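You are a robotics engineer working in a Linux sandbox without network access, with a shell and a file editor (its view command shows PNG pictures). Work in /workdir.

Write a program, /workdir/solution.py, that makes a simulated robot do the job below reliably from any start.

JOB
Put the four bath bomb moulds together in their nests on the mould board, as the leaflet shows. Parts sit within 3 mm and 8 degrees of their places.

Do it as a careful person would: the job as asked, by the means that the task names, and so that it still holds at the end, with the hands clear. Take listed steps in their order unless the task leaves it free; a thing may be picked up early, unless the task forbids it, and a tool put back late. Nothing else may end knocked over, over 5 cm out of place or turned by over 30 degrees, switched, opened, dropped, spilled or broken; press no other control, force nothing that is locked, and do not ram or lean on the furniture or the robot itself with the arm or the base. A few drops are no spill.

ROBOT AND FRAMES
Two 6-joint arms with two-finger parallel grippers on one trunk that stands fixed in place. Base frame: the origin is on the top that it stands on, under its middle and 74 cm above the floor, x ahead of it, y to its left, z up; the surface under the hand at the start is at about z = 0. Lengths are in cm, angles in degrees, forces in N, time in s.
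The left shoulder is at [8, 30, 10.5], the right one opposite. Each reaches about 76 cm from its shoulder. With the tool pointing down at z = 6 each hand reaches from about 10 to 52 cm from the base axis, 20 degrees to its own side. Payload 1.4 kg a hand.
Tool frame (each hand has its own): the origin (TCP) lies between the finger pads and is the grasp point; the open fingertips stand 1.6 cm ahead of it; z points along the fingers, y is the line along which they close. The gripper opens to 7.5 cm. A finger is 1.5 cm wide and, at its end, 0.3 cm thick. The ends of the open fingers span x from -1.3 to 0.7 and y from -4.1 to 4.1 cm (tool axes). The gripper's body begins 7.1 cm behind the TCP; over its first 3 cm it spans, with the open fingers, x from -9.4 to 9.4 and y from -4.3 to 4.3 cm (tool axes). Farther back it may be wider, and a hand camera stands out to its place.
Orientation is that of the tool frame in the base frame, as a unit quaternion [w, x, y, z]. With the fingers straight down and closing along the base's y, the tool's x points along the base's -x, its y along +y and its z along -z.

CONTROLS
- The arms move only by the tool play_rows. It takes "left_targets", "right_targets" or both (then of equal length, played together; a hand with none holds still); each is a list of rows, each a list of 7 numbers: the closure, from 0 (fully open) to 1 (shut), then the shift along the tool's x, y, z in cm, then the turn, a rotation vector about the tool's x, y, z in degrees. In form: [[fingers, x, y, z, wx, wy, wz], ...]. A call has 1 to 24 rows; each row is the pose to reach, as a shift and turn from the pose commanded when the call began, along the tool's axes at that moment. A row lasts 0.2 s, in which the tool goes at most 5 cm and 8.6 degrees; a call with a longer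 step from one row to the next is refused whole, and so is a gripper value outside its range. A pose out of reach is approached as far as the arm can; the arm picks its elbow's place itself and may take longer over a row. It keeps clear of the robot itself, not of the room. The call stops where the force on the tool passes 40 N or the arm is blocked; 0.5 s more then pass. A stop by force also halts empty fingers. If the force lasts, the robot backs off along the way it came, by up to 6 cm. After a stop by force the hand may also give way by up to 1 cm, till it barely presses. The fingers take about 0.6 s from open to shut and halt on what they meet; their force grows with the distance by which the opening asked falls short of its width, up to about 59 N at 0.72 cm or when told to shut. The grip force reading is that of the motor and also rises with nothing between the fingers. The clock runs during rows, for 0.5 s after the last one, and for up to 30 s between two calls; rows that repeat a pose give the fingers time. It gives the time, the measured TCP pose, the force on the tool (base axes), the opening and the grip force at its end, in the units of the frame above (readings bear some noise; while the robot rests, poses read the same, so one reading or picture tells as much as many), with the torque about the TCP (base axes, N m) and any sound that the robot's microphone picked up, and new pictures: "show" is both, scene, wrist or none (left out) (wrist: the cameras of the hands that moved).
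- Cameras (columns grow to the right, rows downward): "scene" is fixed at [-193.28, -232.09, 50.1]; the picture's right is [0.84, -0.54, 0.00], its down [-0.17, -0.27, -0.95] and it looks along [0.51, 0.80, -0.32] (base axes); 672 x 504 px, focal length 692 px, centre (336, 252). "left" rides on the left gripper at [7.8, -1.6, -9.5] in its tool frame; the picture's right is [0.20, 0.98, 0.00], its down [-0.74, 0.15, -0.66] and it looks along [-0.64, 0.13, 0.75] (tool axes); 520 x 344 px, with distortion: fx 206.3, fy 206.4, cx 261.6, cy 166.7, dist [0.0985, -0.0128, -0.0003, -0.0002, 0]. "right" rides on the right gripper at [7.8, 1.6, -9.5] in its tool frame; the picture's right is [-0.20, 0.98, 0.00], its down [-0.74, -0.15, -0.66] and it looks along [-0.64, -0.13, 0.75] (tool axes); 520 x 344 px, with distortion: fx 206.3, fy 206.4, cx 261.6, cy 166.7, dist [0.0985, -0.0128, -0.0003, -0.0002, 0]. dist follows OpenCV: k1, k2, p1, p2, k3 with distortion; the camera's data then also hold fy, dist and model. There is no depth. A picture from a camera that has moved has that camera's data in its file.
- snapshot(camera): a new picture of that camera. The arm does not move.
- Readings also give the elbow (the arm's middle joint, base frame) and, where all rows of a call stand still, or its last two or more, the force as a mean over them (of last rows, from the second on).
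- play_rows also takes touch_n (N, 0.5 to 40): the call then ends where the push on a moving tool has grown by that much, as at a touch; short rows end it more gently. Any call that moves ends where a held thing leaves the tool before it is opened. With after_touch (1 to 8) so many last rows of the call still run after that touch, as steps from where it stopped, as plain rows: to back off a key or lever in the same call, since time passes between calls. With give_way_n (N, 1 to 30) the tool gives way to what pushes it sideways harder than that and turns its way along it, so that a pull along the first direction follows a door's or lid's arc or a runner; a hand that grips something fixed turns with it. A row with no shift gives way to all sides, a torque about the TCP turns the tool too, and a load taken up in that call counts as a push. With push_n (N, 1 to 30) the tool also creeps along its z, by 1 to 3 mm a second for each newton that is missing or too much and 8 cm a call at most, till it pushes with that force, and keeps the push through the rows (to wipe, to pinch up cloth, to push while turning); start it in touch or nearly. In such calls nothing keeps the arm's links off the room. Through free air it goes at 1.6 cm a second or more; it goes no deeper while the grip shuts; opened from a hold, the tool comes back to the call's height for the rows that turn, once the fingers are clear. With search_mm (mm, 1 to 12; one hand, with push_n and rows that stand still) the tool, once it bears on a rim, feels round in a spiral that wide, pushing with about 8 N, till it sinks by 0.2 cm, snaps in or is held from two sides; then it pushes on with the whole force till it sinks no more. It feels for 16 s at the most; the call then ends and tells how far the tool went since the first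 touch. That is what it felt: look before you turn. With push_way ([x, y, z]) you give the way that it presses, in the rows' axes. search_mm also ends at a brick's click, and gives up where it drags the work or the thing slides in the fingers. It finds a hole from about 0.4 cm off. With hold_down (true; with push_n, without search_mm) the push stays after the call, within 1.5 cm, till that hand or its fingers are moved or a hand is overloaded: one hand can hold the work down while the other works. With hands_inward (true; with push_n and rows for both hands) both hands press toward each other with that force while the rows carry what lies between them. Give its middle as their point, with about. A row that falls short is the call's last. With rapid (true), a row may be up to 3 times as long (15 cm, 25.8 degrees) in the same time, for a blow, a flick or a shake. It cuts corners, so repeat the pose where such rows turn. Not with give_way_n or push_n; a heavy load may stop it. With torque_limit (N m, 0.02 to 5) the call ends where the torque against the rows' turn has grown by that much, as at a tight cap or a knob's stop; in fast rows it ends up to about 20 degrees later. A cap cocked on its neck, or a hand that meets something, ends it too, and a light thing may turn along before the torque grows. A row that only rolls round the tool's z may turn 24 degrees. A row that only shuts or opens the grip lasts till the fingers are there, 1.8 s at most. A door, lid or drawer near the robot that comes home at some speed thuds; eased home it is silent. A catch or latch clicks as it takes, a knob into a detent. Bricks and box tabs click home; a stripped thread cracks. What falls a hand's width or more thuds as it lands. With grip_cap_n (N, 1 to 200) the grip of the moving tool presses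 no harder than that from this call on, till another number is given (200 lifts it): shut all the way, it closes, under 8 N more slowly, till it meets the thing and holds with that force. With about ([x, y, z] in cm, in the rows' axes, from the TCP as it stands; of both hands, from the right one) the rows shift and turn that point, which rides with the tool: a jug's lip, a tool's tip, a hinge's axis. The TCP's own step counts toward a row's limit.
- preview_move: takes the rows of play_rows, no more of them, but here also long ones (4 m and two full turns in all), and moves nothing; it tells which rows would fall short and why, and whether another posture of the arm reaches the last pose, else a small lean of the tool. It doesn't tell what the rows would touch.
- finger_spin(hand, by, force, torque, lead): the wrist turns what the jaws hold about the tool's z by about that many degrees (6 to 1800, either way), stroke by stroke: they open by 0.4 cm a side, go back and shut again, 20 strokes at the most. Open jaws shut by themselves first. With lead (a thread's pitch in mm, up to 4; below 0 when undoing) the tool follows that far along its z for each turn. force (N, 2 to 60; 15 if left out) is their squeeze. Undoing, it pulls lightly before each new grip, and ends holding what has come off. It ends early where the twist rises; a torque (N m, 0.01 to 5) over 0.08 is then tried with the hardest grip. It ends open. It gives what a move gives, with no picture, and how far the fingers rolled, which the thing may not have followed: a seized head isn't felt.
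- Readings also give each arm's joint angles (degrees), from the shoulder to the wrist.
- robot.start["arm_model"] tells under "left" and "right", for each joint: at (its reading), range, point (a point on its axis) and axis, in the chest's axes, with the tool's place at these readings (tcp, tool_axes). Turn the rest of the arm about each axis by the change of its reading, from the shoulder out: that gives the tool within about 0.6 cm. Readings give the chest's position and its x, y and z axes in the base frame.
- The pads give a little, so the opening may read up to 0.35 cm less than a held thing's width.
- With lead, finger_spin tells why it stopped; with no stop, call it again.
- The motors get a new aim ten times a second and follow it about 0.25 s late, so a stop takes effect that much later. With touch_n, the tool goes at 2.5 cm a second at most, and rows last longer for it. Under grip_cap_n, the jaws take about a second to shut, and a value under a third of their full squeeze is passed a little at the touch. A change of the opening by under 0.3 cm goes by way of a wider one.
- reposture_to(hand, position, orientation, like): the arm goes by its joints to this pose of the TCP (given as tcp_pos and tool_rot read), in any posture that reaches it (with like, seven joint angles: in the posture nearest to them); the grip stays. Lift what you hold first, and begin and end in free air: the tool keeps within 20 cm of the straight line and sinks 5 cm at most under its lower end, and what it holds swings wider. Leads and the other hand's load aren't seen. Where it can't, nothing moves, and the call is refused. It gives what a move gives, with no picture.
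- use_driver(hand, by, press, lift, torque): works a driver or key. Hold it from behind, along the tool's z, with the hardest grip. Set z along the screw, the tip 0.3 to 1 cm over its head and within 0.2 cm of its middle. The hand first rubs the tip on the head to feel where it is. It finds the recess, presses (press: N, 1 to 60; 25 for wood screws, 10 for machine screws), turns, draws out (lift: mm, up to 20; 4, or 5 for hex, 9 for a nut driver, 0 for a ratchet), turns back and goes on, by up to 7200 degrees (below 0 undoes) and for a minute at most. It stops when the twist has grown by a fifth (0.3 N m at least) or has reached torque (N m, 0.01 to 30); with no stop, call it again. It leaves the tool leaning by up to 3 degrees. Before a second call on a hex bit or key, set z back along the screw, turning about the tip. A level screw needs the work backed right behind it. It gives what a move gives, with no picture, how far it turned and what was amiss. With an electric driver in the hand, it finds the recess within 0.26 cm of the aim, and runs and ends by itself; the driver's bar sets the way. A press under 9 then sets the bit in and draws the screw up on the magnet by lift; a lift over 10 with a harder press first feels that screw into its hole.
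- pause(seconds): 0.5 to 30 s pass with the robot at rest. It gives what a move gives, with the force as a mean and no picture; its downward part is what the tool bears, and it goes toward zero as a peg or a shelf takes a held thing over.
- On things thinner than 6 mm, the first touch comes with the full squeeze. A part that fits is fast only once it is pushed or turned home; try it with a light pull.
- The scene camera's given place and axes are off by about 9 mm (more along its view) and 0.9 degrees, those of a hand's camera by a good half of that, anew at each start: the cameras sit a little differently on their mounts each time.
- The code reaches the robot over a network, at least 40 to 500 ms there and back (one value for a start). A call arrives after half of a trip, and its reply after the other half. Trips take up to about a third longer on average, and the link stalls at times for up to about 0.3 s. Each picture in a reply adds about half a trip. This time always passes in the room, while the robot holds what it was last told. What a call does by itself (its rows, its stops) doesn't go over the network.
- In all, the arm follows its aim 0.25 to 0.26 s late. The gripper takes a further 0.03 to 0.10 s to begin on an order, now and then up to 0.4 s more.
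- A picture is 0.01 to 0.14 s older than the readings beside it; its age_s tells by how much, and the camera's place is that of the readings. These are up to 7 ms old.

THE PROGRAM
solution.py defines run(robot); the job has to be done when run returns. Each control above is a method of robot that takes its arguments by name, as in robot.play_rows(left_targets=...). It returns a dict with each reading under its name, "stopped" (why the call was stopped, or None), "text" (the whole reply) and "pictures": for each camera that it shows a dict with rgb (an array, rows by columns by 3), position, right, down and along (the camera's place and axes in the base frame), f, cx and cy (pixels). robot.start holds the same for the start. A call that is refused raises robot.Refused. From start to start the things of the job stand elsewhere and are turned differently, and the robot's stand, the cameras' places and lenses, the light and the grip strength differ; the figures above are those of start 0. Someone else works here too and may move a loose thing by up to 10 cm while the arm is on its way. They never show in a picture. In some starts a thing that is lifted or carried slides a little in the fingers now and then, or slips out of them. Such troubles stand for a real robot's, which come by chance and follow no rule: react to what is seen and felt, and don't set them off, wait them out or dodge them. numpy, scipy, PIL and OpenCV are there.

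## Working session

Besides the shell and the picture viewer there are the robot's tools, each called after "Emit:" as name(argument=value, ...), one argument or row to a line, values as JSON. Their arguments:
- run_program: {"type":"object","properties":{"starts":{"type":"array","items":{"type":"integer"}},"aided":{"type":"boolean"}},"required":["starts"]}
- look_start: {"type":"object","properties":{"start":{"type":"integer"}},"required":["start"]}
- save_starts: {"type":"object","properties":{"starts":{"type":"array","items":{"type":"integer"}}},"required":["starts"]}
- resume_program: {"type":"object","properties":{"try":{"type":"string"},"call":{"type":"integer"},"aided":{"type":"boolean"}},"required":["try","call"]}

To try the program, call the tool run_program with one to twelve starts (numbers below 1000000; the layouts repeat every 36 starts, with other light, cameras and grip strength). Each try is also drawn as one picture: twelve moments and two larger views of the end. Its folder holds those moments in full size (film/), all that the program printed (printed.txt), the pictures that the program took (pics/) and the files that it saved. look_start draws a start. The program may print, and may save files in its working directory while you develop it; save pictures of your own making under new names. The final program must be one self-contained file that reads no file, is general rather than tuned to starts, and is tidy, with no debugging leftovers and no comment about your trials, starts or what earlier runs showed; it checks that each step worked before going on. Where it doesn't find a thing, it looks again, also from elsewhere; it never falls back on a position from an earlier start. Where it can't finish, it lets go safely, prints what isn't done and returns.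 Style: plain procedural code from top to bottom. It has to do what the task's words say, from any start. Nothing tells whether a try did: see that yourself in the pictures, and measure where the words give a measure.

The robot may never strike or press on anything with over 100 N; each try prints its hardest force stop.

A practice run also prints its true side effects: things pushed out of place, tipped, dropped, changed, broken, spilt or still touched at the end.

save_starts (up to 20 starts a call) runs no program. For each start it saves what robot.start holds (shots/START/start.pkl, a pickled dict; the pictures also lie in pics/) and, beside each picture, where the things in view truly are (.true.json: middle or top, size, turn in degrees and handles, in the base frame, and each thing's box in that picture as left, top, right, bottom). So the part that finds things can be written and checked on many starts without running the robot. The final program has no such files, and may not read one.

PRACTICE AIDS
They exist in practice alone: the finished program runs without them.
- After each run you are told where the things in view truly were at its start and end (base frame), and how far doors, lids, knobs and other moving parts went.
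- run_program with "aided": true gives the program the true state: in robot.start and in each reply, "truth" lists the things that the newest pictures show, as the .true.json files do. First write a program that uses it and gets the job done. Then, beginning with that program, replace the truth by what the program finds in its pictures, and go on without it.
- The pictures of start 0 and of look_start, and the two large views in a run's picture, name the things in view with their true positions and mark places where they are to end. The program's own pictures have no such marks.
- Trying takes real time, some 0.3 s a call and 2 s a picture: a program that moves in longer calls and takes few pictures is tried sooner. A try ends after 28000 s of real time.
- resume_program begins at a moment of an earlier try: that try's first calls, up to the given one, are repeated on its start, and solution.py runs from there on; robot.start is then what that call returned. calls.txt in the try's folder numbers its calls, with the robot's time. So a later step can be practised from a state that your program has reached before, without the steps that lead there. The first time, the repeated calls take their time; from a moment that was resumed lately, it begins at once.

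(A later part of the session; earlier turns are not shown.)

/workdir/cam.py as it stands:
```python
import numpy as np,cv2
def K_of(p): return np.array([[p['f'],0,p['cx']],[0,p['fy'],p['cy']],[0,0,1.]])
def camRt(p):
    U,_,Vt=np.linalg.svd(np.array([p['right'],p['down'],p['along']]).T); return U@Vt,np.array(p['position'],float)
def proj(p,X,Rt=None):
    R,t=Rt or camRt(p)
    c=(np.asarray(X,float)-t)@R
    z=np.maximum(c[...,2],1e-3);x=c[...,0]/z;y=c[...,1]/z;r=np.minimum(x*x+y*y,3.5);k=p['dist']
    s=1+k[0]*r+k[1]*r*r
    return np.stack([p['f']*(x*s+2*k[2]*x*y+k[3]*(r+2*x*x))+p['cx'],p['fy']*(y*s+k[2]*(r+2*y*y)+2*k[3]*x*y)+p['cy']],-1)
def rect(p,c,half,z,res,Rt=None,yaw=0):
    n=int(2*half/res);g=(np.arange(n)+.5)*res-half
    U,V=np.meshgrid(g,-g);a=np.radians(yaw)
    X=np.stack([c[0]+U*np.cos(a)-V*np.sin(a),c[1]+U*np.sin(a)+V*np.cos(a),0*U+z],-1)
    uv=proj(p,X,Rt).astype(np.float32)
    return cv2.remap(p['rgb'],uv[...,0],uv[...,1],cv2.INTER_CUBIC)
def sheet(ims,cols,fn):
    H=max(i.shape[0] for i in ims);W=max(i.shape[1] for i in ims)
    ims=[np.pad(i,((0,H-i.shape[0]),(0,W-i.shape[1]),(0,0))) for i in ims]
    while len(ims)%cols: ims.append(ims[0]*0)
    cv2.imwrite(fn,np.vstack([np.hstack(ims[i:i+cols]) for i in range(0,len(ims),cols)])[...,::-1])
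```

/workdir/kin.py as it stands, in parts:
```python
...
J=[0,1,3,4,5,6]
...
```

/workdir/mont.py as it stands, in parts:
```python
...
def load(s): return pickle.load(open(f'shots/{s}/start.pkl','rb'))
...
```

View /workdir/tmp/m.png

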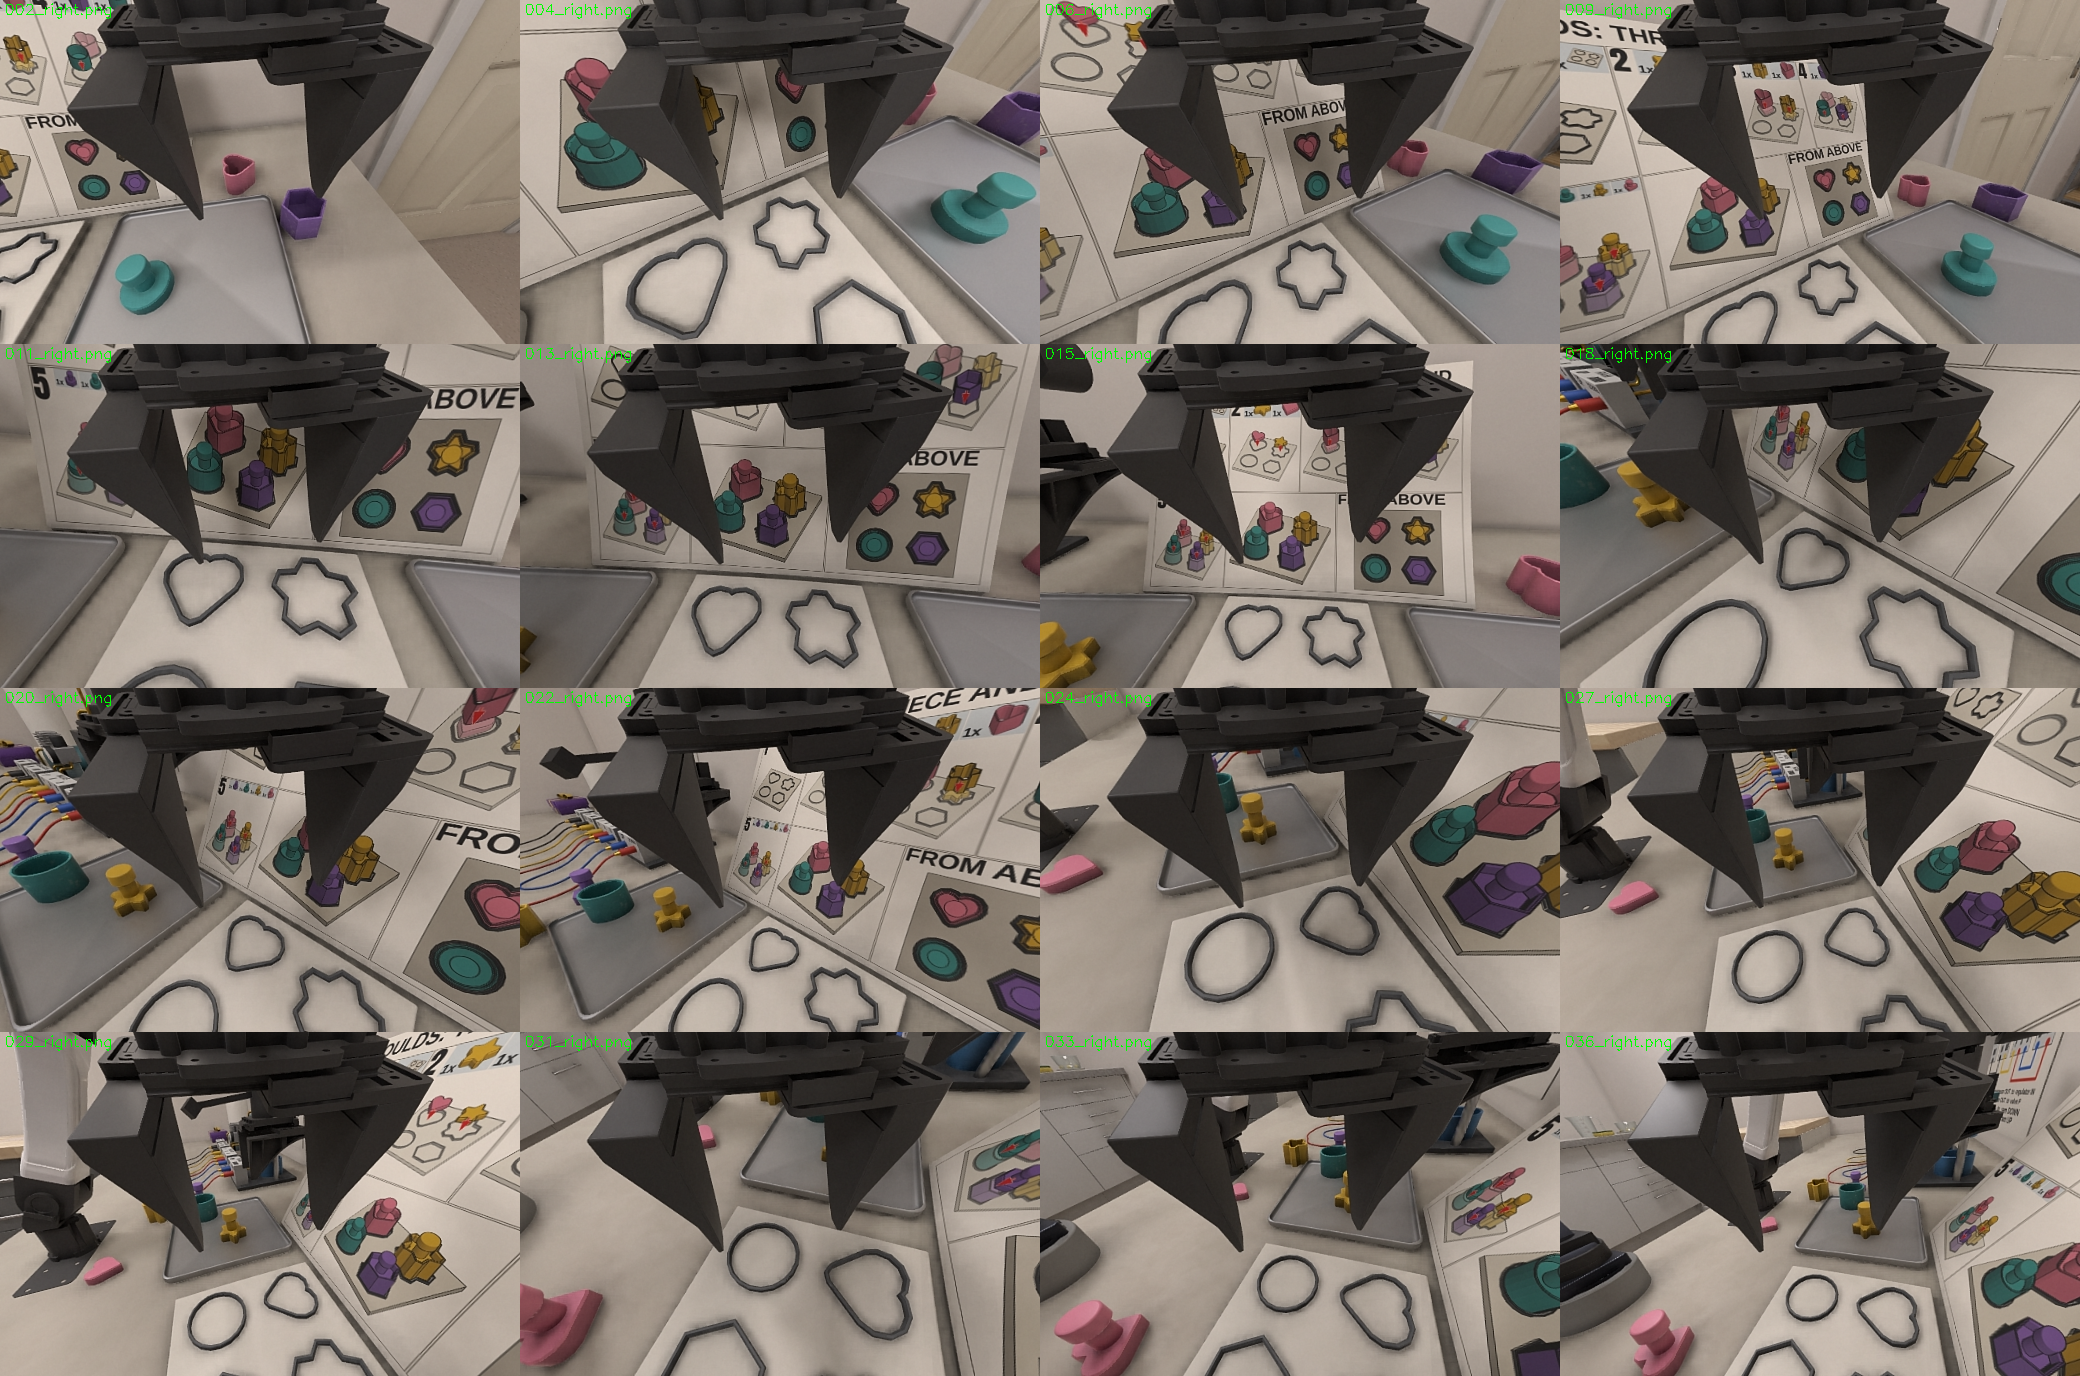

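```bash
cd /workdir; rm tmp/m.png; python3 - <<'E'
import pickle
from cam import *
ims=[]
for s in(2,9):
    D=pickle.load(open(f'runs/005_start{s}/log.pkl','rb'));L=D['log']
    for i,l in enumerate(L):
        for t in l['truth']:
            if t['name']==l['tag']:
                c=proj(l['pic'],t['centre'])
                if not(0<c[0]<520 and 0<c[1]<344): continue
                im=cv2.getRectSubPix(l['pic']['rgb'],(130,130),tuple(c))[::-1,::-1]
                im=cv2.resize(im,None,fx=2,fy=2,interpolation=cv2.INTER_CUBIC)
                cv2.putText(im,f'{s}:{i}',(3,14),0,.5,(0,255,0),1);ims.append(im)
print(len(ims),L[3]['truth'][0])
sheet(ims[:56],8,'tmp/m.png')
E
```

```text
62 {'name': 'mould board', 'centre': [33.4, 1.0, 0.9], 'size': [17.6, 17.6, 1.7], 'yaw': -90.0, 'tilt': 0, 'foot_top_z': [0.0, 1.7]}
```

View /workdir/tmp/m.png

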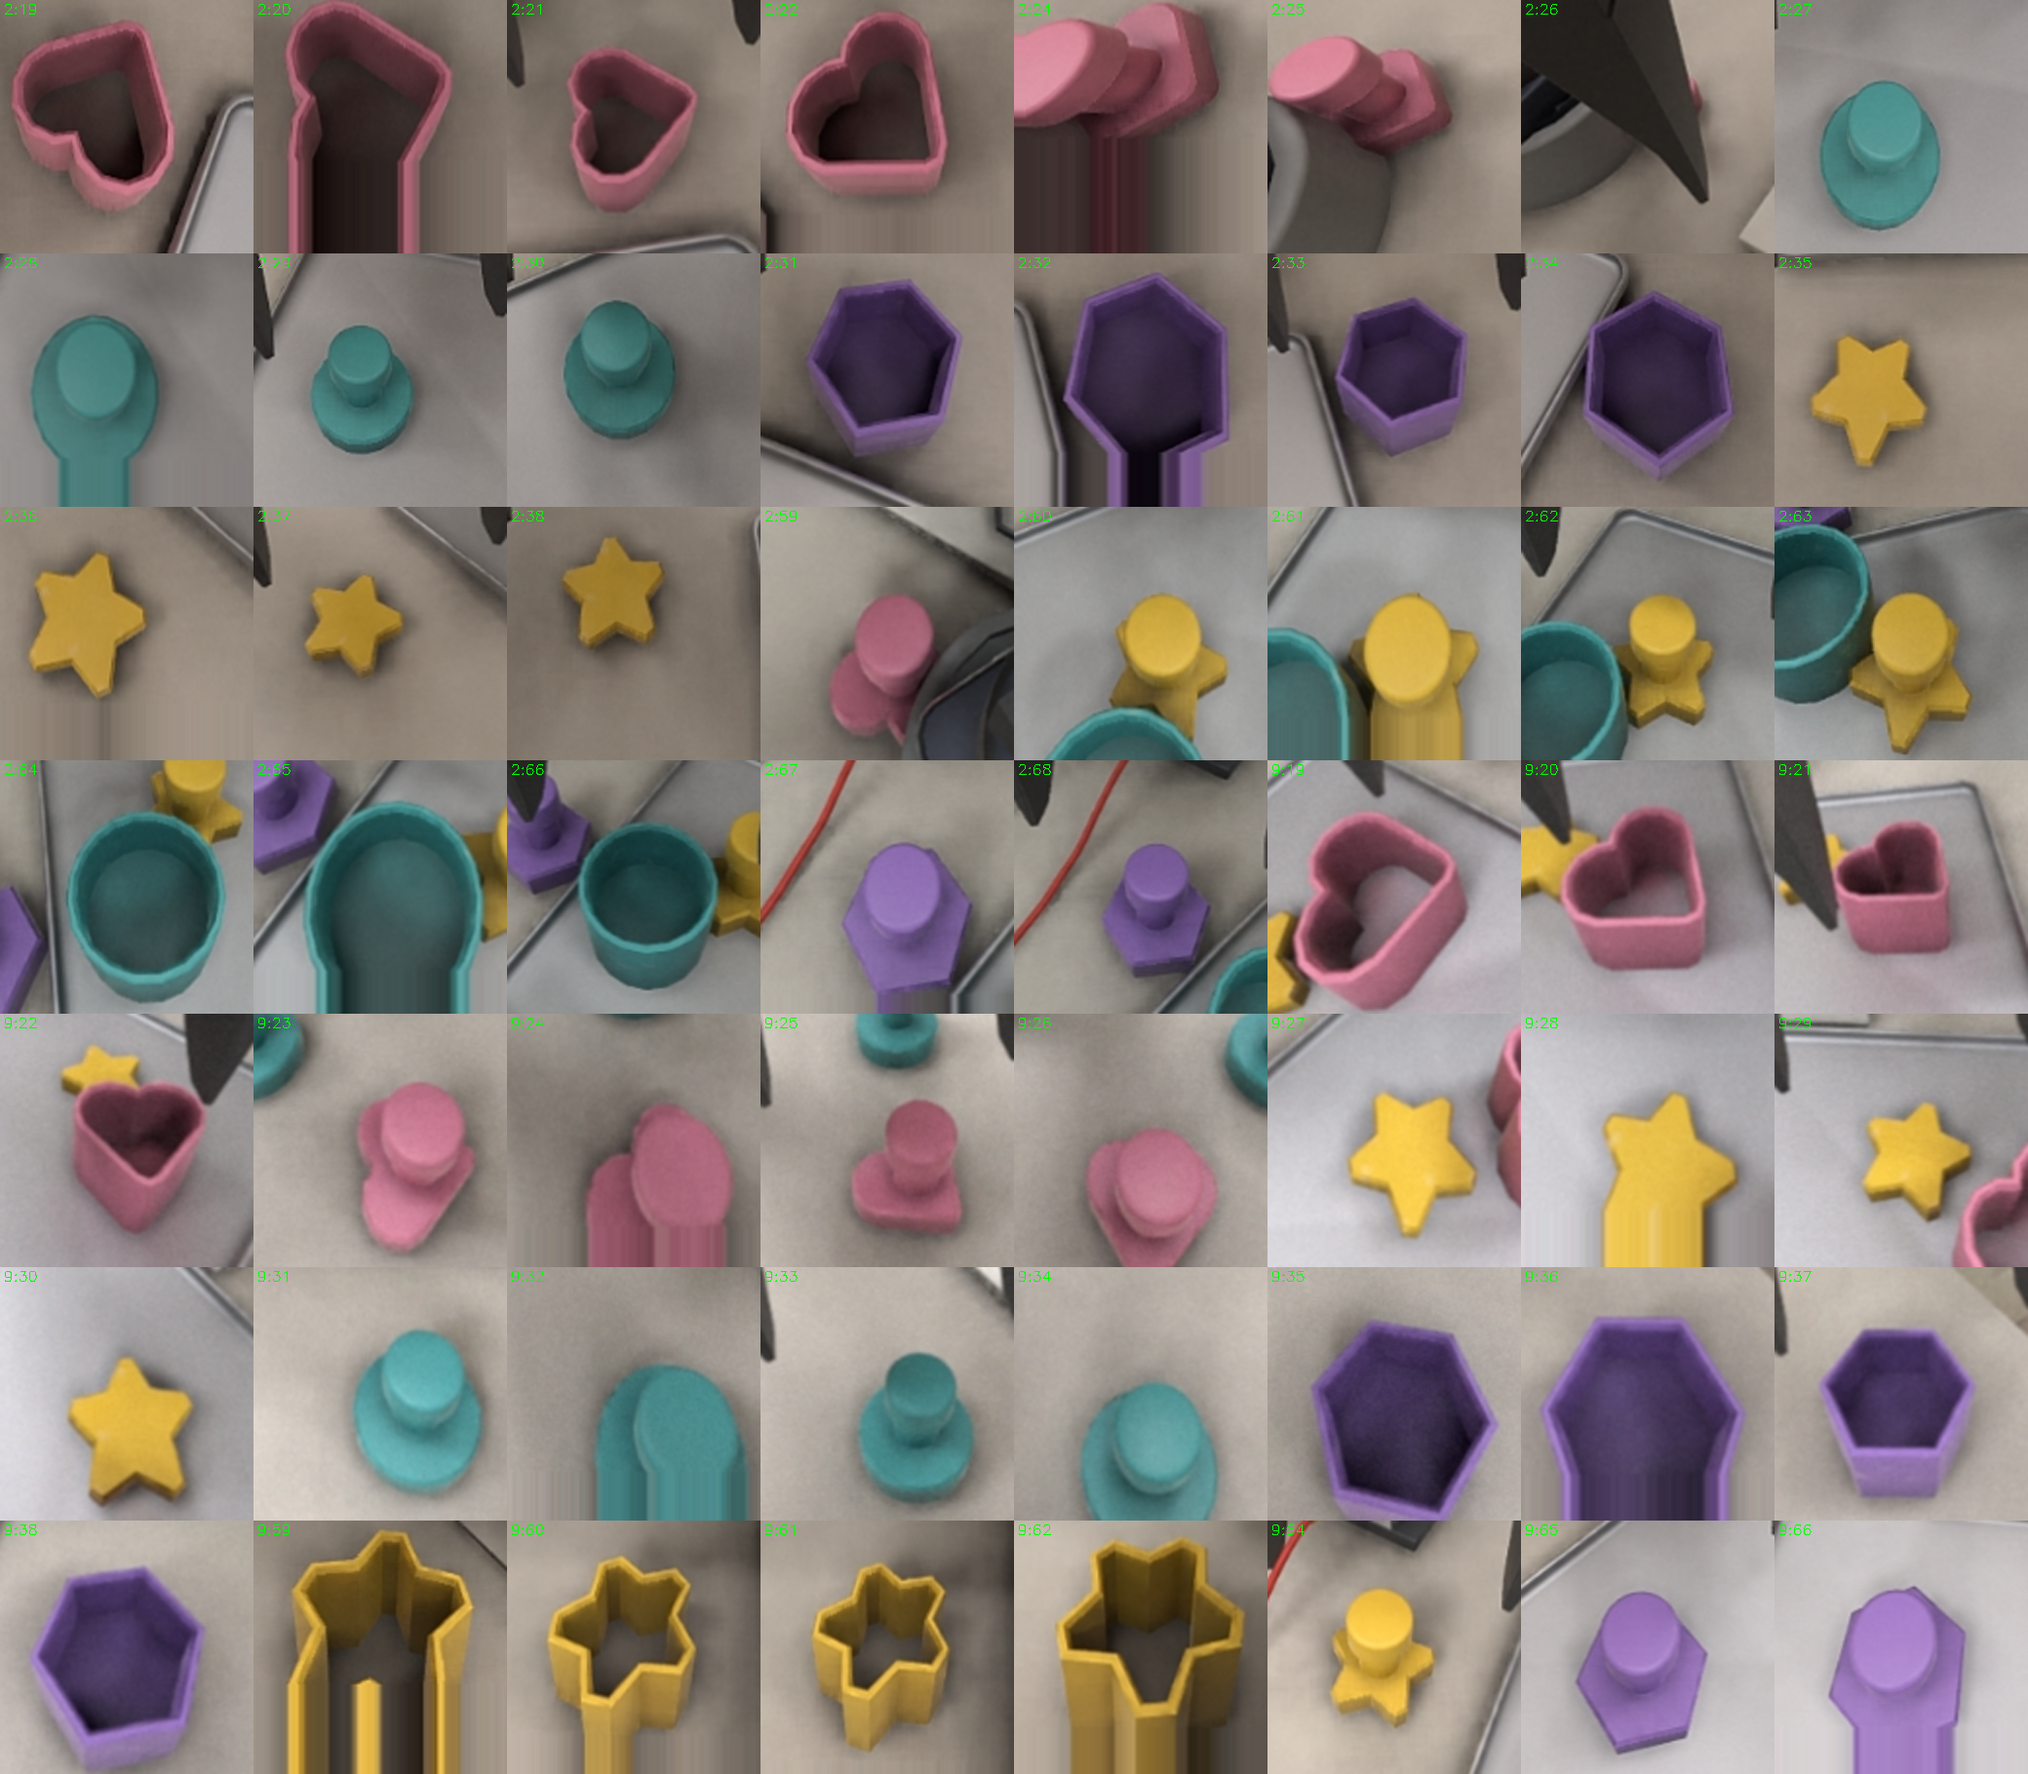

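```bash
cd /workdir; rm -f tmp/m.png; python3 - <<'E'
import pickle
from cam import *
Ls={s:pickle.load(open(f'runs/005_start{s}/log.pkl','rb'))['log'] for s in(2,9)}
def grid(im,half,res):
    im=im.copy()
    for k in range(-int(half),int(half)+1):
        u=int((k+half)/res)
        for j in range(-int(half),int(half)+1):
            v=int((j+half)/res);cv2.circle(im,(u,v),2 if k or j else 4,(0,255,0),-1)
    return im
ims=[]
for s,i,z in((2,19,4.4),(2,22,4.4),(9,62,4.4),(2,36,1.4),(2,64,4.8),(2,34,4.4)):
    l=Ls[s][i];t=[t for t in l['truth'] if t['name']==l['tag']][0]
    ims.append(grid(rect(l['pic'],t['centre'],4,z,0.016,yaw=t['yaw']),4,.016))
for s,i in((2,7),(2,13)):
    l=Ls[s][i]
    ims.append(grid(rect(l['pic'],[33.4,1],10,1.7,0.04,yaw=-90),10,.04))
sheet(ims,4,'tmp/m.png')
E
```

```text
(no output)
```

View /workdir/tmp/m.png

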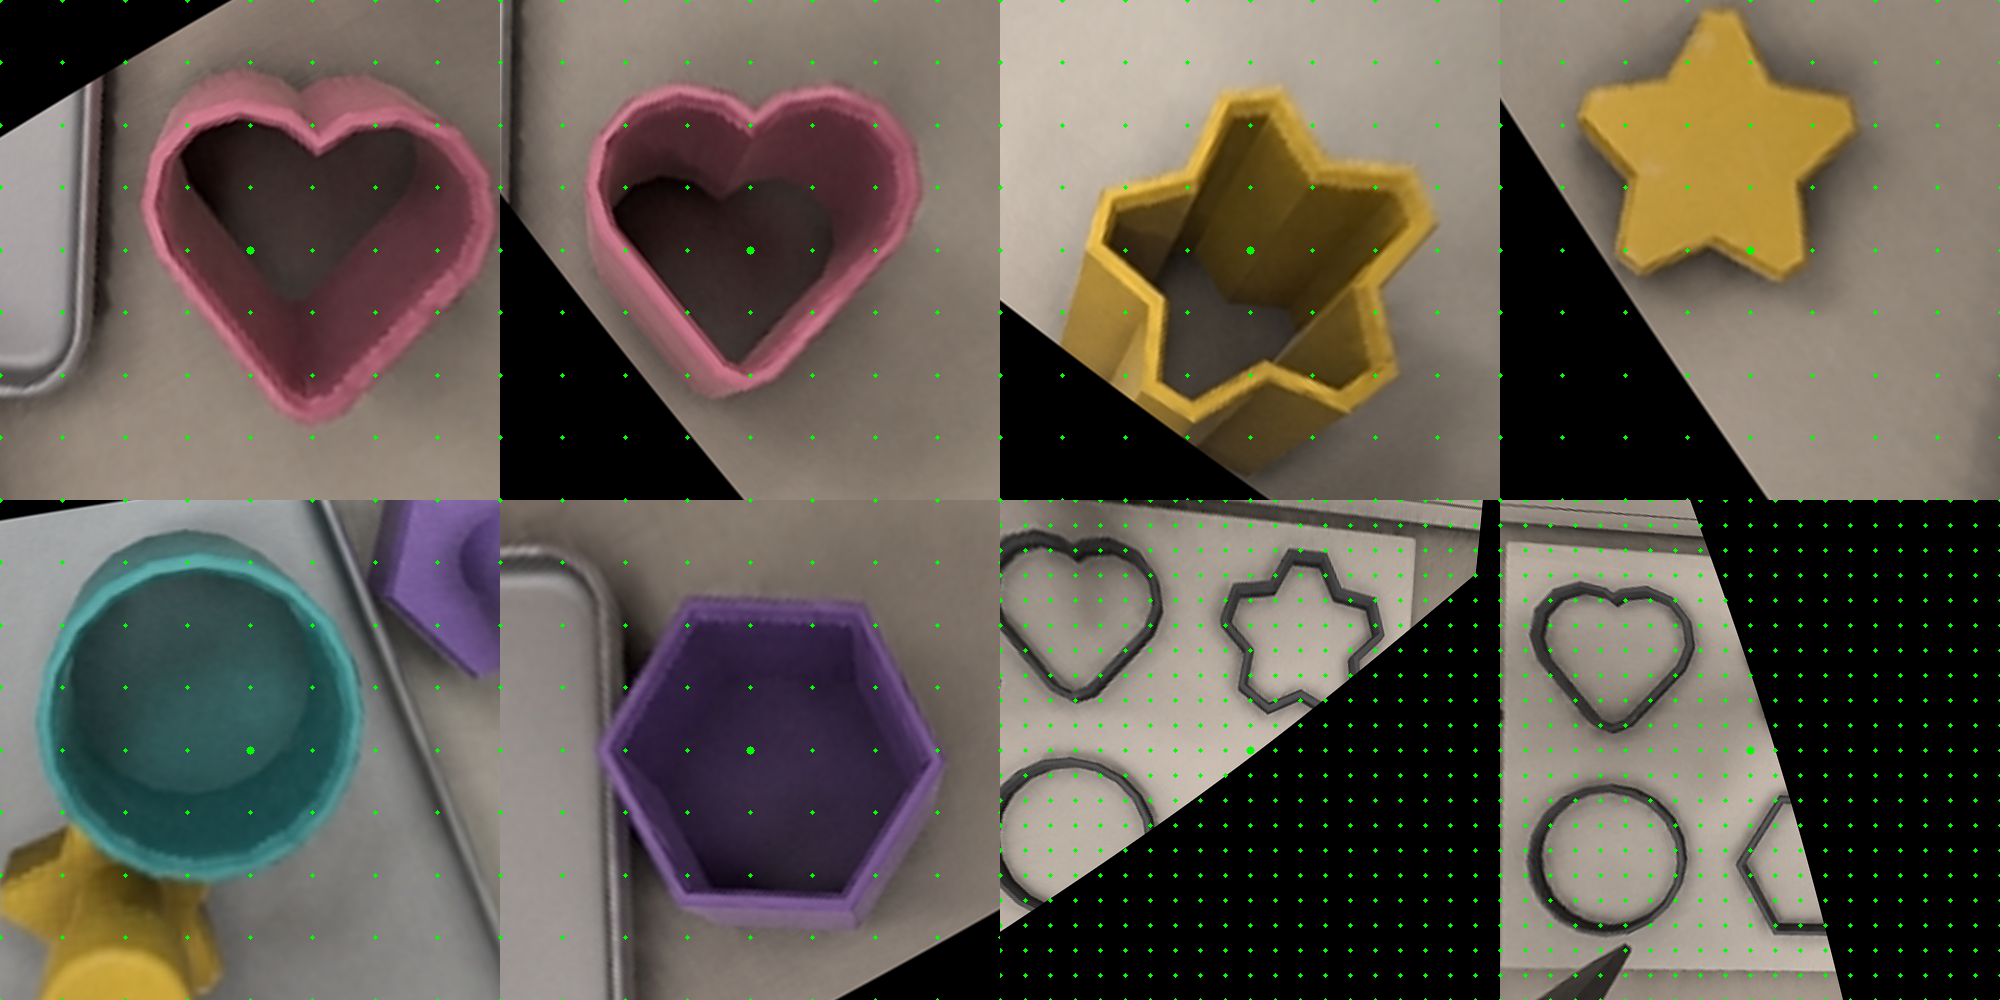

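```bash
cd /workdir; cat > geo.py <<'E'
import numpy as np,cv2
from scipy.spatial.transform import Rotation as Ro
def rot(v): return cv2.Rodrigues(np.asarray(v,float))[0]
def rvec(R): return Ro.from_matrix(R).as_rotvec()
def pose(R=np.eye(3),t=(0,0,0)):
    T=np.eye(4);T[:3,:3]=R;T[:3,3]=t;return T
def inv(T): return pose(T[:3,:3].T,-T[:3,:3].T@T[:3,3])
def app(T,X): return np.asarray(X)@T[:3,:3].T+T[:3,3]
def flat(x,y,z,yaw): return pose(rot([0,0,np.radians(yaw)]),(x,y,z))
def nudge(d): return pose(rot(d[3:]),d[:3])
def diff(T): return np.r_[T[:3,3],rvec(T[:3,:3])]
def cam_pose(p):
    U,_,Vt=np.linalg.svd(np.array([p['right'],p['down'],p['along']]).T); return pose(U@Vt,p['position'])
def pix(p,c):
    z=np.maximum(c[...,2],1e-2);x=c[...,0]/z;y=c[...,1]/z;r=np.minimum(x*x+y*y,3.5);k=p['dist']
    s=1+k[0]*r+k[1]*r*r
    return np.stack([p['f']*(x*s+2*k[2]*x*y+k[3]*(r+2*x*x))+p['cx'],p['fy']*(y*s+k[2]*(r+2*y*y)+2*k[3]*x*y)+p['cy']],-1)
def normals(P):
    e=np.roll(P,-1,0)-P;n=np.c_[e[:,1],-e[:,0]];return n/np.linalg.norm(n,axis=1)[:,None]
def grow(P,d):
    n=normals(P);m=np.roll(n,1,0);return P+d*(n+m)/(1+(n*m).sum(1))[:,None]
def ngon(r,n):
    a=np.arange(n)*2*np.pi/n;return r*np.c_[np.cos(a),np.sin(a)]
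def star(rt,w,rv):
    one=np.array([[rt,-w],[rt,w],[rv*np.cos(np.pi/5),rv*np.sin(np.pi/5)]])
    return np.vstack([one@rot([0,0,np.pi/2+k*2*np.pi/5])[:2,:2].T for k in range(5)])
def heart(half,notch):
    h=np.array(half,float);return np.vstack([h,[[0,notch]],h[::-1]*[-1,1]])
def solid(prisms,step=0.2,counts=None):
    """prisms: (outer, inner or None, z0, z1)"""
    P=[];T=[];A=[];B=[];walls=[];G=[];cn=[];it=iter(counts) if counts else None
    def num(L):
        k=next(it) if it else max(1,int(round(L/step)));cn.append(k);return (np.arange(k)+.5)/k
    for g,(outer,inner,z0,z1) in enumerate(prisms):
        for ii,Q in enumerate([outer]+([] if inner is None else [inner[::-1]])):
            n=np.c_[normals(Q),np.zeros(len(Q))]
            for i in range(len(Q)):
                a,b=Q[i],Q[(i+1)%len(Q)];L=np.linalg.norm(b-a);walls.append([*a,*b,z0,z1,g])
                for z,up in((z0,-1),(z1,1)):
                    for s in num(L):
                        P.append([*(a+s*(b-a)),z]);T.append([*((b-a)/L),0]);A.append(n[i]);B.append([0,0,up]);G.append([g,ii,up])
                if n[i-1,0]*n[i,1]-n[i-1,1]*n[i,0]>0:
                    for s in num(z1-z0):
                        P.append([*a,z0+s*(z1-z0)]);T.append([0,0,1]);A.append(n[i]);B.append(n[i-1]);G.append([g,ii,0])
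    return dict(P=np.array(P),T=np.array(T,float),A=np.array(A),B=np.array(B,float),G=np.array(G),walls=np.array(walls),counts=cn)
def hidden(S,eye,X,short=0.03):
    """which points X (solid's frame) have the solid between them and eye"""
    W=S['walls'];d=eye-X;L=np.linalg.norm(d,axis=1)[:,None]
    e=W[:,2:4]-W[:,:2];ax=W[:,0]-X[:,:1];ay=W[:,1]-X[:,1:2]
    den=d[:,:1]*e[:,1]-d[:,1:2]*e[:,0];den=np.where(np.abs(den)<1e-9,1e-9,den)
    t=(ax*e[:,1]-ay*e[:,0])/den;s=(ax*d[:,1:2]-ay*d[:,:1])/den
    z=X[:,2:]+t*d[:,2:];cross=(s>=0)&(s<1)
    out=(cross&(t*L>short)&(t<1)&(z>W[:,4])&(z<W[:,5])).any(1)
    dz=np.where(np.abs(d[:,2])<1e-9,1e-9,d[:,2])
    for g in np.unique(W[:,6]):
        k=W[:,6]==g
        for zz in W[k][0,4:6]:
            tc=(zz-X[:,2])/dz
            out|=(tc*L[:,0]>short)&(tc<1)&((cross[:,k]&(t[:,k]>tc[:,None])).sum(1)%2==1)
    return out
def visible(S,C):
    """C: solid->camera. returns idx, outward (+-1/0 creases)"""
    eye=inv(C)[:3,3];v=eye-S['P'];a=(v*S['A']).sum(1)>0;b=(v*S['B']).sum(1)>0
    k=np.flatnonzero((a|b)&((S['G'][:,2]!=0)|(a!=b)))
    X=S['P'][k]+0.004*(S['A'][k]+S['B'][k])
    k=k[~hidden(S,eye,X)]
    sil=a[k]!=b[k]
    X=S['P'][k]+0.02*(S['A'][k]+S['B'][k]);u=X-eye
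    rim=sil&~hidden(S,eye,eye+3*u)
    return k,sil,rim
def project(p,S,C,k):
    P=S['P'][k];uv=pix(p,app(C,P));t=pix(p,app(C,P+0.01*S['T'][k]))-uv
    n=np.c_[t[:,1],-t[:,0]];n/=np.linalg.norm(n,axis=1)[:,None]+1e-9
    o=pix(p,app(C,P+0.01*(S['A'][k]+S['B'][k])))-uv
    return uv,n*np.where((n*o).sum(1)<0,-1,1)[:,None]
def profile(img,uv,n,L,step=0.5):
    s=np.arange(-L,L+1e-6,step);q=(uv[:,None]+n[:,None]*s[:,None]).astype(np.float32)
    return s,cv2.remap(img,q[...,0],q[...,1],cv2.INTER_LINEAR,borderMode=cv2.BORDER_REPLICATE)
def peak(s,g,L):
    """g: (N,len s) edge strength -> offset, strength"""
    pk=np.zeros_like(g);pk[:,1:-1]=np.where((g[:,1:-1]>=g[:,:-2])&(g[:,1:-1]>g[:,2:]),g[:,1:-1],0)
    j=np.clip((pk*np.exp(-.5*(s/(0.7*L))**2)).argmax(1),1,len(s)-2);i=np.arange(len(g))
    a,b,c=g[i,j-1],g[i,j],g[i,j+1]
    return s[j]+(s[1]-s[0])*np.clip(.5*(a-c)/np.minimum(a-2*b+c,-1e-6),-1,1),pk[i,j]
def draw(p,items,sc=3,box=None):
    im=cv2.resize(p['rgb'],None,fx=sc,fy=sc,interpolation=cv2.INTER_CUBIC);U=[]
    for S,C in items:
        k,sil,rim=visible(S,C);uv=pix(p,app(C,S['P'][k]));U.append(uv)
        for u,a,b in zip((uv+.5)*sc-.5,sil,rim):
            if abs(u).max()<9999: cv2.circle(im,(int(round(u[0])),int(round(u[1]))),1,(0,255,0) if b else (255,255,0) if a else (0,128,255),-1)
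    if box:
        U=np.vstack(U);c=np.clip((U.min(0)+U.max(0))/2,0,[519,343])*sc
        im=cv2.getRectSubPix(im,(box,box),(float(int(c[0])),float(int(c[1]))))
    return np.ascontiguousarray(im[::-1,::-1])
E
cat > shape.py <<'E'
from geo import *
PAR=dict(h0x=0.12,h0y=-2.25,h1x=2.12,h1y=0.05,h2x=2.38,h2y=0.75,h3x=2.25,h3y=1.4,h4x=1.8,h4y=1.9,h5x=1.2,h5y=2.08,h6x=0.55,h6y=1.9,notch=1.4,
 rt=2.4,w=0.22,rv=1.37,rr=2.33,rh=2.48,clear=0.15,wall=0.22,gap=0.15,rimw=0.25,floor=1.2,pitch=4.4,
 plate=1.2,stem=0.8,knob=1.2,knobz=4.4,cupf=0.4,hy=0.0)
def outline(f,a):
    if f=='heart': return heart([[a[f'h{i}x'],a[f'h{i}y']] for i in range(7)],a['notch'])
    if f=='star': return star(a['rt'],a['w'],a['rv'])
    if f=='round': return ngon(a['rr'],32)
    return ngon(a['rh'],6)
NEST=dict(heart=(-1,1),star=(1,1),round=(-1,-1),hexagon=(1,-1))
def prisms(f,k,a):
    if f=='board':
        o=a['clear']+a['wall']+a['gap']
        return [(grow(outline(g,a),o+a['rimw'])+np.array(c)*a['pitch']+[0,a['hy']*(g=='heart')],grow(outline(g,a),o)+np.array(c)*a['pitch']+[0,a['hy']*(g=='heart')],a['floor'],1.7) for g,c in NEST.items()]
    P=outline(f,a)
    if k=='base': return [(P,None,0,1.4)]
    if k=='plunger': return [(P,None,0,a['plate']),(ngon(a['stem'],24),None,a['plate'],a['knobz']),(ngon(a['knob'],24),None,a['knobz'],5.4)]
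    t=[(grow(P,a['clear']+a['wall']),grow(P,a['clear']),0,4.4)]
    if k=='cup': t.append((grow(P,a['clear']+.01),None,0,a['cupf']))
    return t
E
cat > cal1.py <<'E'
import pickle,sys
from shape import *
from cam import sheet
np.set_printoptions(precision=2,suppress=True,linewidth=170)
Ls={s:pickle.load(open(f'runs/005_start{s}/log.pkl','rb'))['log'] for s in(2,9)}
def fingers(p):
    g=cv2.cvtColor(p['rgb'],cv2.COLOR_RGB2GRAY)
    d=(g<0.45*np.percentile(g,90)).astype(np.uint8)
    d=cv2.morphologyEx(d,cv2.MORPH_OPEN,np.ones((11,11),np.uint8));return cv2.dilate(d,np.ones((15,15),np.uint8))
def measure(p,S,C,L,board,col=None):
    k,sil,rim=visible(S,C)
    if board: k=k[rim];sil=sil[rim];rim=rim[rim]
    uv,n=project(p,S,C,k)
    ok=(uv[:,0]>L+2)&(uv[:,0]<517-L)&(uv[:,1]>L+2)&(uv[:,1]<341-L)&(app(C,S['P'][k])[:,2]>1)
    k,uv,n,sil,rim=k[ok],uv[ok],n[ok],sil[ok],rim[ok]
    if 'img' not in p:
        p['img']=cv2.GaussianBlur(p['rgb'].astype(np.float32),(0,0),0.6);p['fm']=fingers(p)
        p['chr']=(p['img']+8)/(p['img'].sum(2,keepdims=True)+24)
    s,pr=profile(p['img'],uv,n,L+1)
    d=pr[:,2:]-pr[:,:-2]
    if board: g=np.maximum(d.mean(2),0)
    else:
        g=np.linalg.norm(d,axis=2)/1.7
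        if L>3:
            s,pc=profile(p['chr'],uv,n,L+1);g=np.maximum(-(pc[:,2:]-pc[:,:-2])@col,0)*400*rim[:,None]
    off,st=peak(s[1:-1],g,L)
    w=np.clip((st-2)/8,0,1)
    if board: w=np.clip((st-8)/10,0,1)*(1-p['fm'][uv[:,1].astype(int),uv[:,0].astype(int)])
    return k,uv+n*off[:,None],n,w
def fit(p,S,C0,board,Ls=(16,16,10,10,6,6,3,3,2,2),col=None,C=None,sig=np.r_[1.5,1.5,.7,.06,.06,.08]):
    C=C0.copy() if C is None else C
    for L in Ls:
        k,q,n,w=measure(p,S,C,L,board,col)
        for it in range(3):
            f=lambda C:((pix(p,app(C,S['P'][k]))-q)*n).sum(1)
            r=f(C);J=np.array([(f(C@nudge(e*1e-4))-r)/1e-4 for e in np.eye(6)]).T
            ww=w/(1+(r/(0.25*L))**2)/(0.5*L)**2
            C=C@nudge(-np.linalg.solve(J.T@(J*ww[:,None])+np.diag(sig**-2.),J.T@(ww*r)+diff(inv(C0)@C)/sig**2))
    return C,(w*(abs(r)<0.7)).sum(),len(k)
def coarse(p,S,C0):
    g=cv2.cvtColor(p['rgb'],cv2.COLOR_RGB2GRAY)
    th=cv2.GaussianBlur(cv2.morphologyEx(g,cv2.MORPH_BLACKHAT,np.ones((13,13),np.uint8)).astype(np.float32),(0,0),2.5)
    P=S['P'][S['G'][:,2]==1][::3];best=(-1,None)
    for a in np.radians(np.arange(-8,9,2)):
        for x in np.arange(-2.4,2.5,.3):
            for y in np.arange(-2.4,2.5,.3):
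                C=C0@nudge([x,y,0,0,0,a]);uv=pix(p,app(C,P)).astype(np.float32)
                v=np.minimum(cv2.remap(th,uv[None,:,0],uv[None,:,1],1),50).sum()
                if v>best[0]: best=(v,C)
    return best[1]
COL=dict(heart=(1,-.65,-.35),star=(.65,.35,-1),round=(-1,.5,.5),hexagon=(0,-1,1))
if __name__=='__main__':
    views=[];ims=[]
    S=solid(prisms('board',None,PAR))
    for s,L in Ls.items():
        for i,l in enumerate(L):
            if l['tag']=='board' and (s==9 or i<20):
                p=l['pic'];C0=inv(cam_pose(p))@flat(33.4,1,0,-90)
                C,a,b=fit(p,S,C0,True,Ls=(8,6,6,4,3,3,2,2),C=coarse(p,S,C0));print(s,i,int(a),b,diff(inv(C0)@C)*[1,1,1,57,57,57])
                views.append((s,i,'board',None,C));
                if len(views)%5==1: ims.append(draw(p,[(S,C)],1.5))
    pickle.dump(views,open('tmp/views_b.pkl','wb'));sheet(ims[:9],3,'tmp/m.png')
E
rm -f tmp/m.png; time python3 cal1.py
```

```text
2 1 253 482 [-1.42  0.02 -0.4   1.04  3.51 -1.93]
2 2 225 343 [-2.01  0.31 -0.51  3.49  3.42 -2.34]
2 3 267 346 [-2.33  0.34 -0.38  3.28  4.3  -2.23]
2 4 251 410 [-1.76 -0.04 -0.68  3.55  2.88 -2.45]
2 5 293 400 [-2.21  0.05 -0.56  3.56  2.94 -2.3 ]
2 6 335 394 [-2.51  0.26 -0.18  2.9   3.77 -2.27]
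2 7 246 483 [-2.61  0.37  0.26  4.76  3.97 -2.96]
2 8 231 405 [-2.09 -0.15 -0.62  2.09  1.94 -2.88]
2 9 310 474 [-2.4   0.22 -0.04  2.57  2.73 -2.81]
2 10 216 454 [-2.27 -0.37 -1.2   1.09  6.13 -1.29]
2 11 250 459 [-2.33  0.09 -1.11  0.59  5.97 -1.48]
2 12 317 466 [-2.72  0.5  -0.74  0.42  5.52 -0.87]
2 13 240 477 [-1.81 -0.57 -1.26  3.48  6.28 -2.76]
2 14 286 460 [-2.43 -0.4  -1.03  3.31  5.8  -2.87]
2 15 339 461 [-2.48  0.   -0.73  3.62  4.47 -3.25]
9 1 283 500 [ 0.76 -0.45  0.48 -0.6  -1.23 -1.55]
9 2 276 420 [ 0.95 -0.63  0.34 -2.39 -0.23 -0.71]
9 3 333 469 [ 1.35 -0.45  0.13 -1.71 -0.37 -0.74]
9 4 277 393 [ 0.97 -0.62  0.42 -0.86 -1.05 -1.32]
9 5 296 395 [ 1.14 -0.7   0.14 -0.64 -1.07 -1.35]
9 6 320 392 [ 1.38 -0.58 -0.4  -0.54 -1.17 -1.42]
9 7 175 336 [ 1.32 -0.41  0.52 -1.36 -2.31 -2.51]
9 8 194 329 [ 1.43 -0.54  0.21 -1.68 -2.39 -2.46]
9 9 211 292 [ 1.53 -0.58 -0.5  -1.24 -1.   -1.25]
9 10 145 318 [ 1.52  0.03 -0.1  -3.45  3.2  -1.26]
9 11 176 313 [ 1.63  0.05 -0.45 -3.59  3.72 -1.11]
9 12 191 305 [ 1.4  -0.26 -1.07 -3.52  3.09 -0.86]
9 13 188 330 [ 1.75  0.9   0.46 -4.99 -1.21  0.3 ]
9 14 201 319 [ 1.62  0.36 -0.32 -5.03  0.12  0.61]
9 15 229 327 [ 1.33 -0.38 -0.9  -2.06  2.81 -1.82]
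9 41 178 413 [ 0.08  0.05 -0.33  2.15 -4.34  3.66]
9 42 220 402 [ 0.35  0.06 -0.58  0.97 -4.66  3.29]
9 43 261 415 [ 0.39  0.02 -0.69  0.28 -2.88  3.1 ]
9 44 231 417 [ 0.41 -0.02 -0.22 -2.19 -3.04  2.03]
9 45 254 416 [ 0.44  0.16 -0.41 -2.55 -3.44  2.01]
9 46 278 408 [ 0.6   0.28 -0.58 -2.53 -3.48  1.69]
9 47 222 397 [ 0.62 -0.45  0.23 -0.57 -0.44  3.65]
9 48 233 401 [ 0.66 -0.35  0.22 -0.99 -0.64  3.59]
9 49 269 405 [ 0.71 -0.2   0.2  -1.3  -1.08  3.57]
9 50 282 401 [ 0.5  -0.11 -0.06  1.88 -1.75  3.25]
9 51 290 398 [ 0.81 -0.13 -0.02  1.87 -2.18  2.88]
9 52 330 392 [ 0.87  0.07 -0.07  1.39 -2.6   2.92]
9 53 248 459 [ 0.55 -0.19 -0.05  1.31 -1.94  2.46]
9 54 235 381 [ 0.65  0.16  0.02  0.83 -2.86  2.46]
9 55 279 420 [ 0.7   0.32  0.05  1.89 -3.45  2.11]
real	0m19.376s
user	0m16.921s
sys	0m2.489s
```

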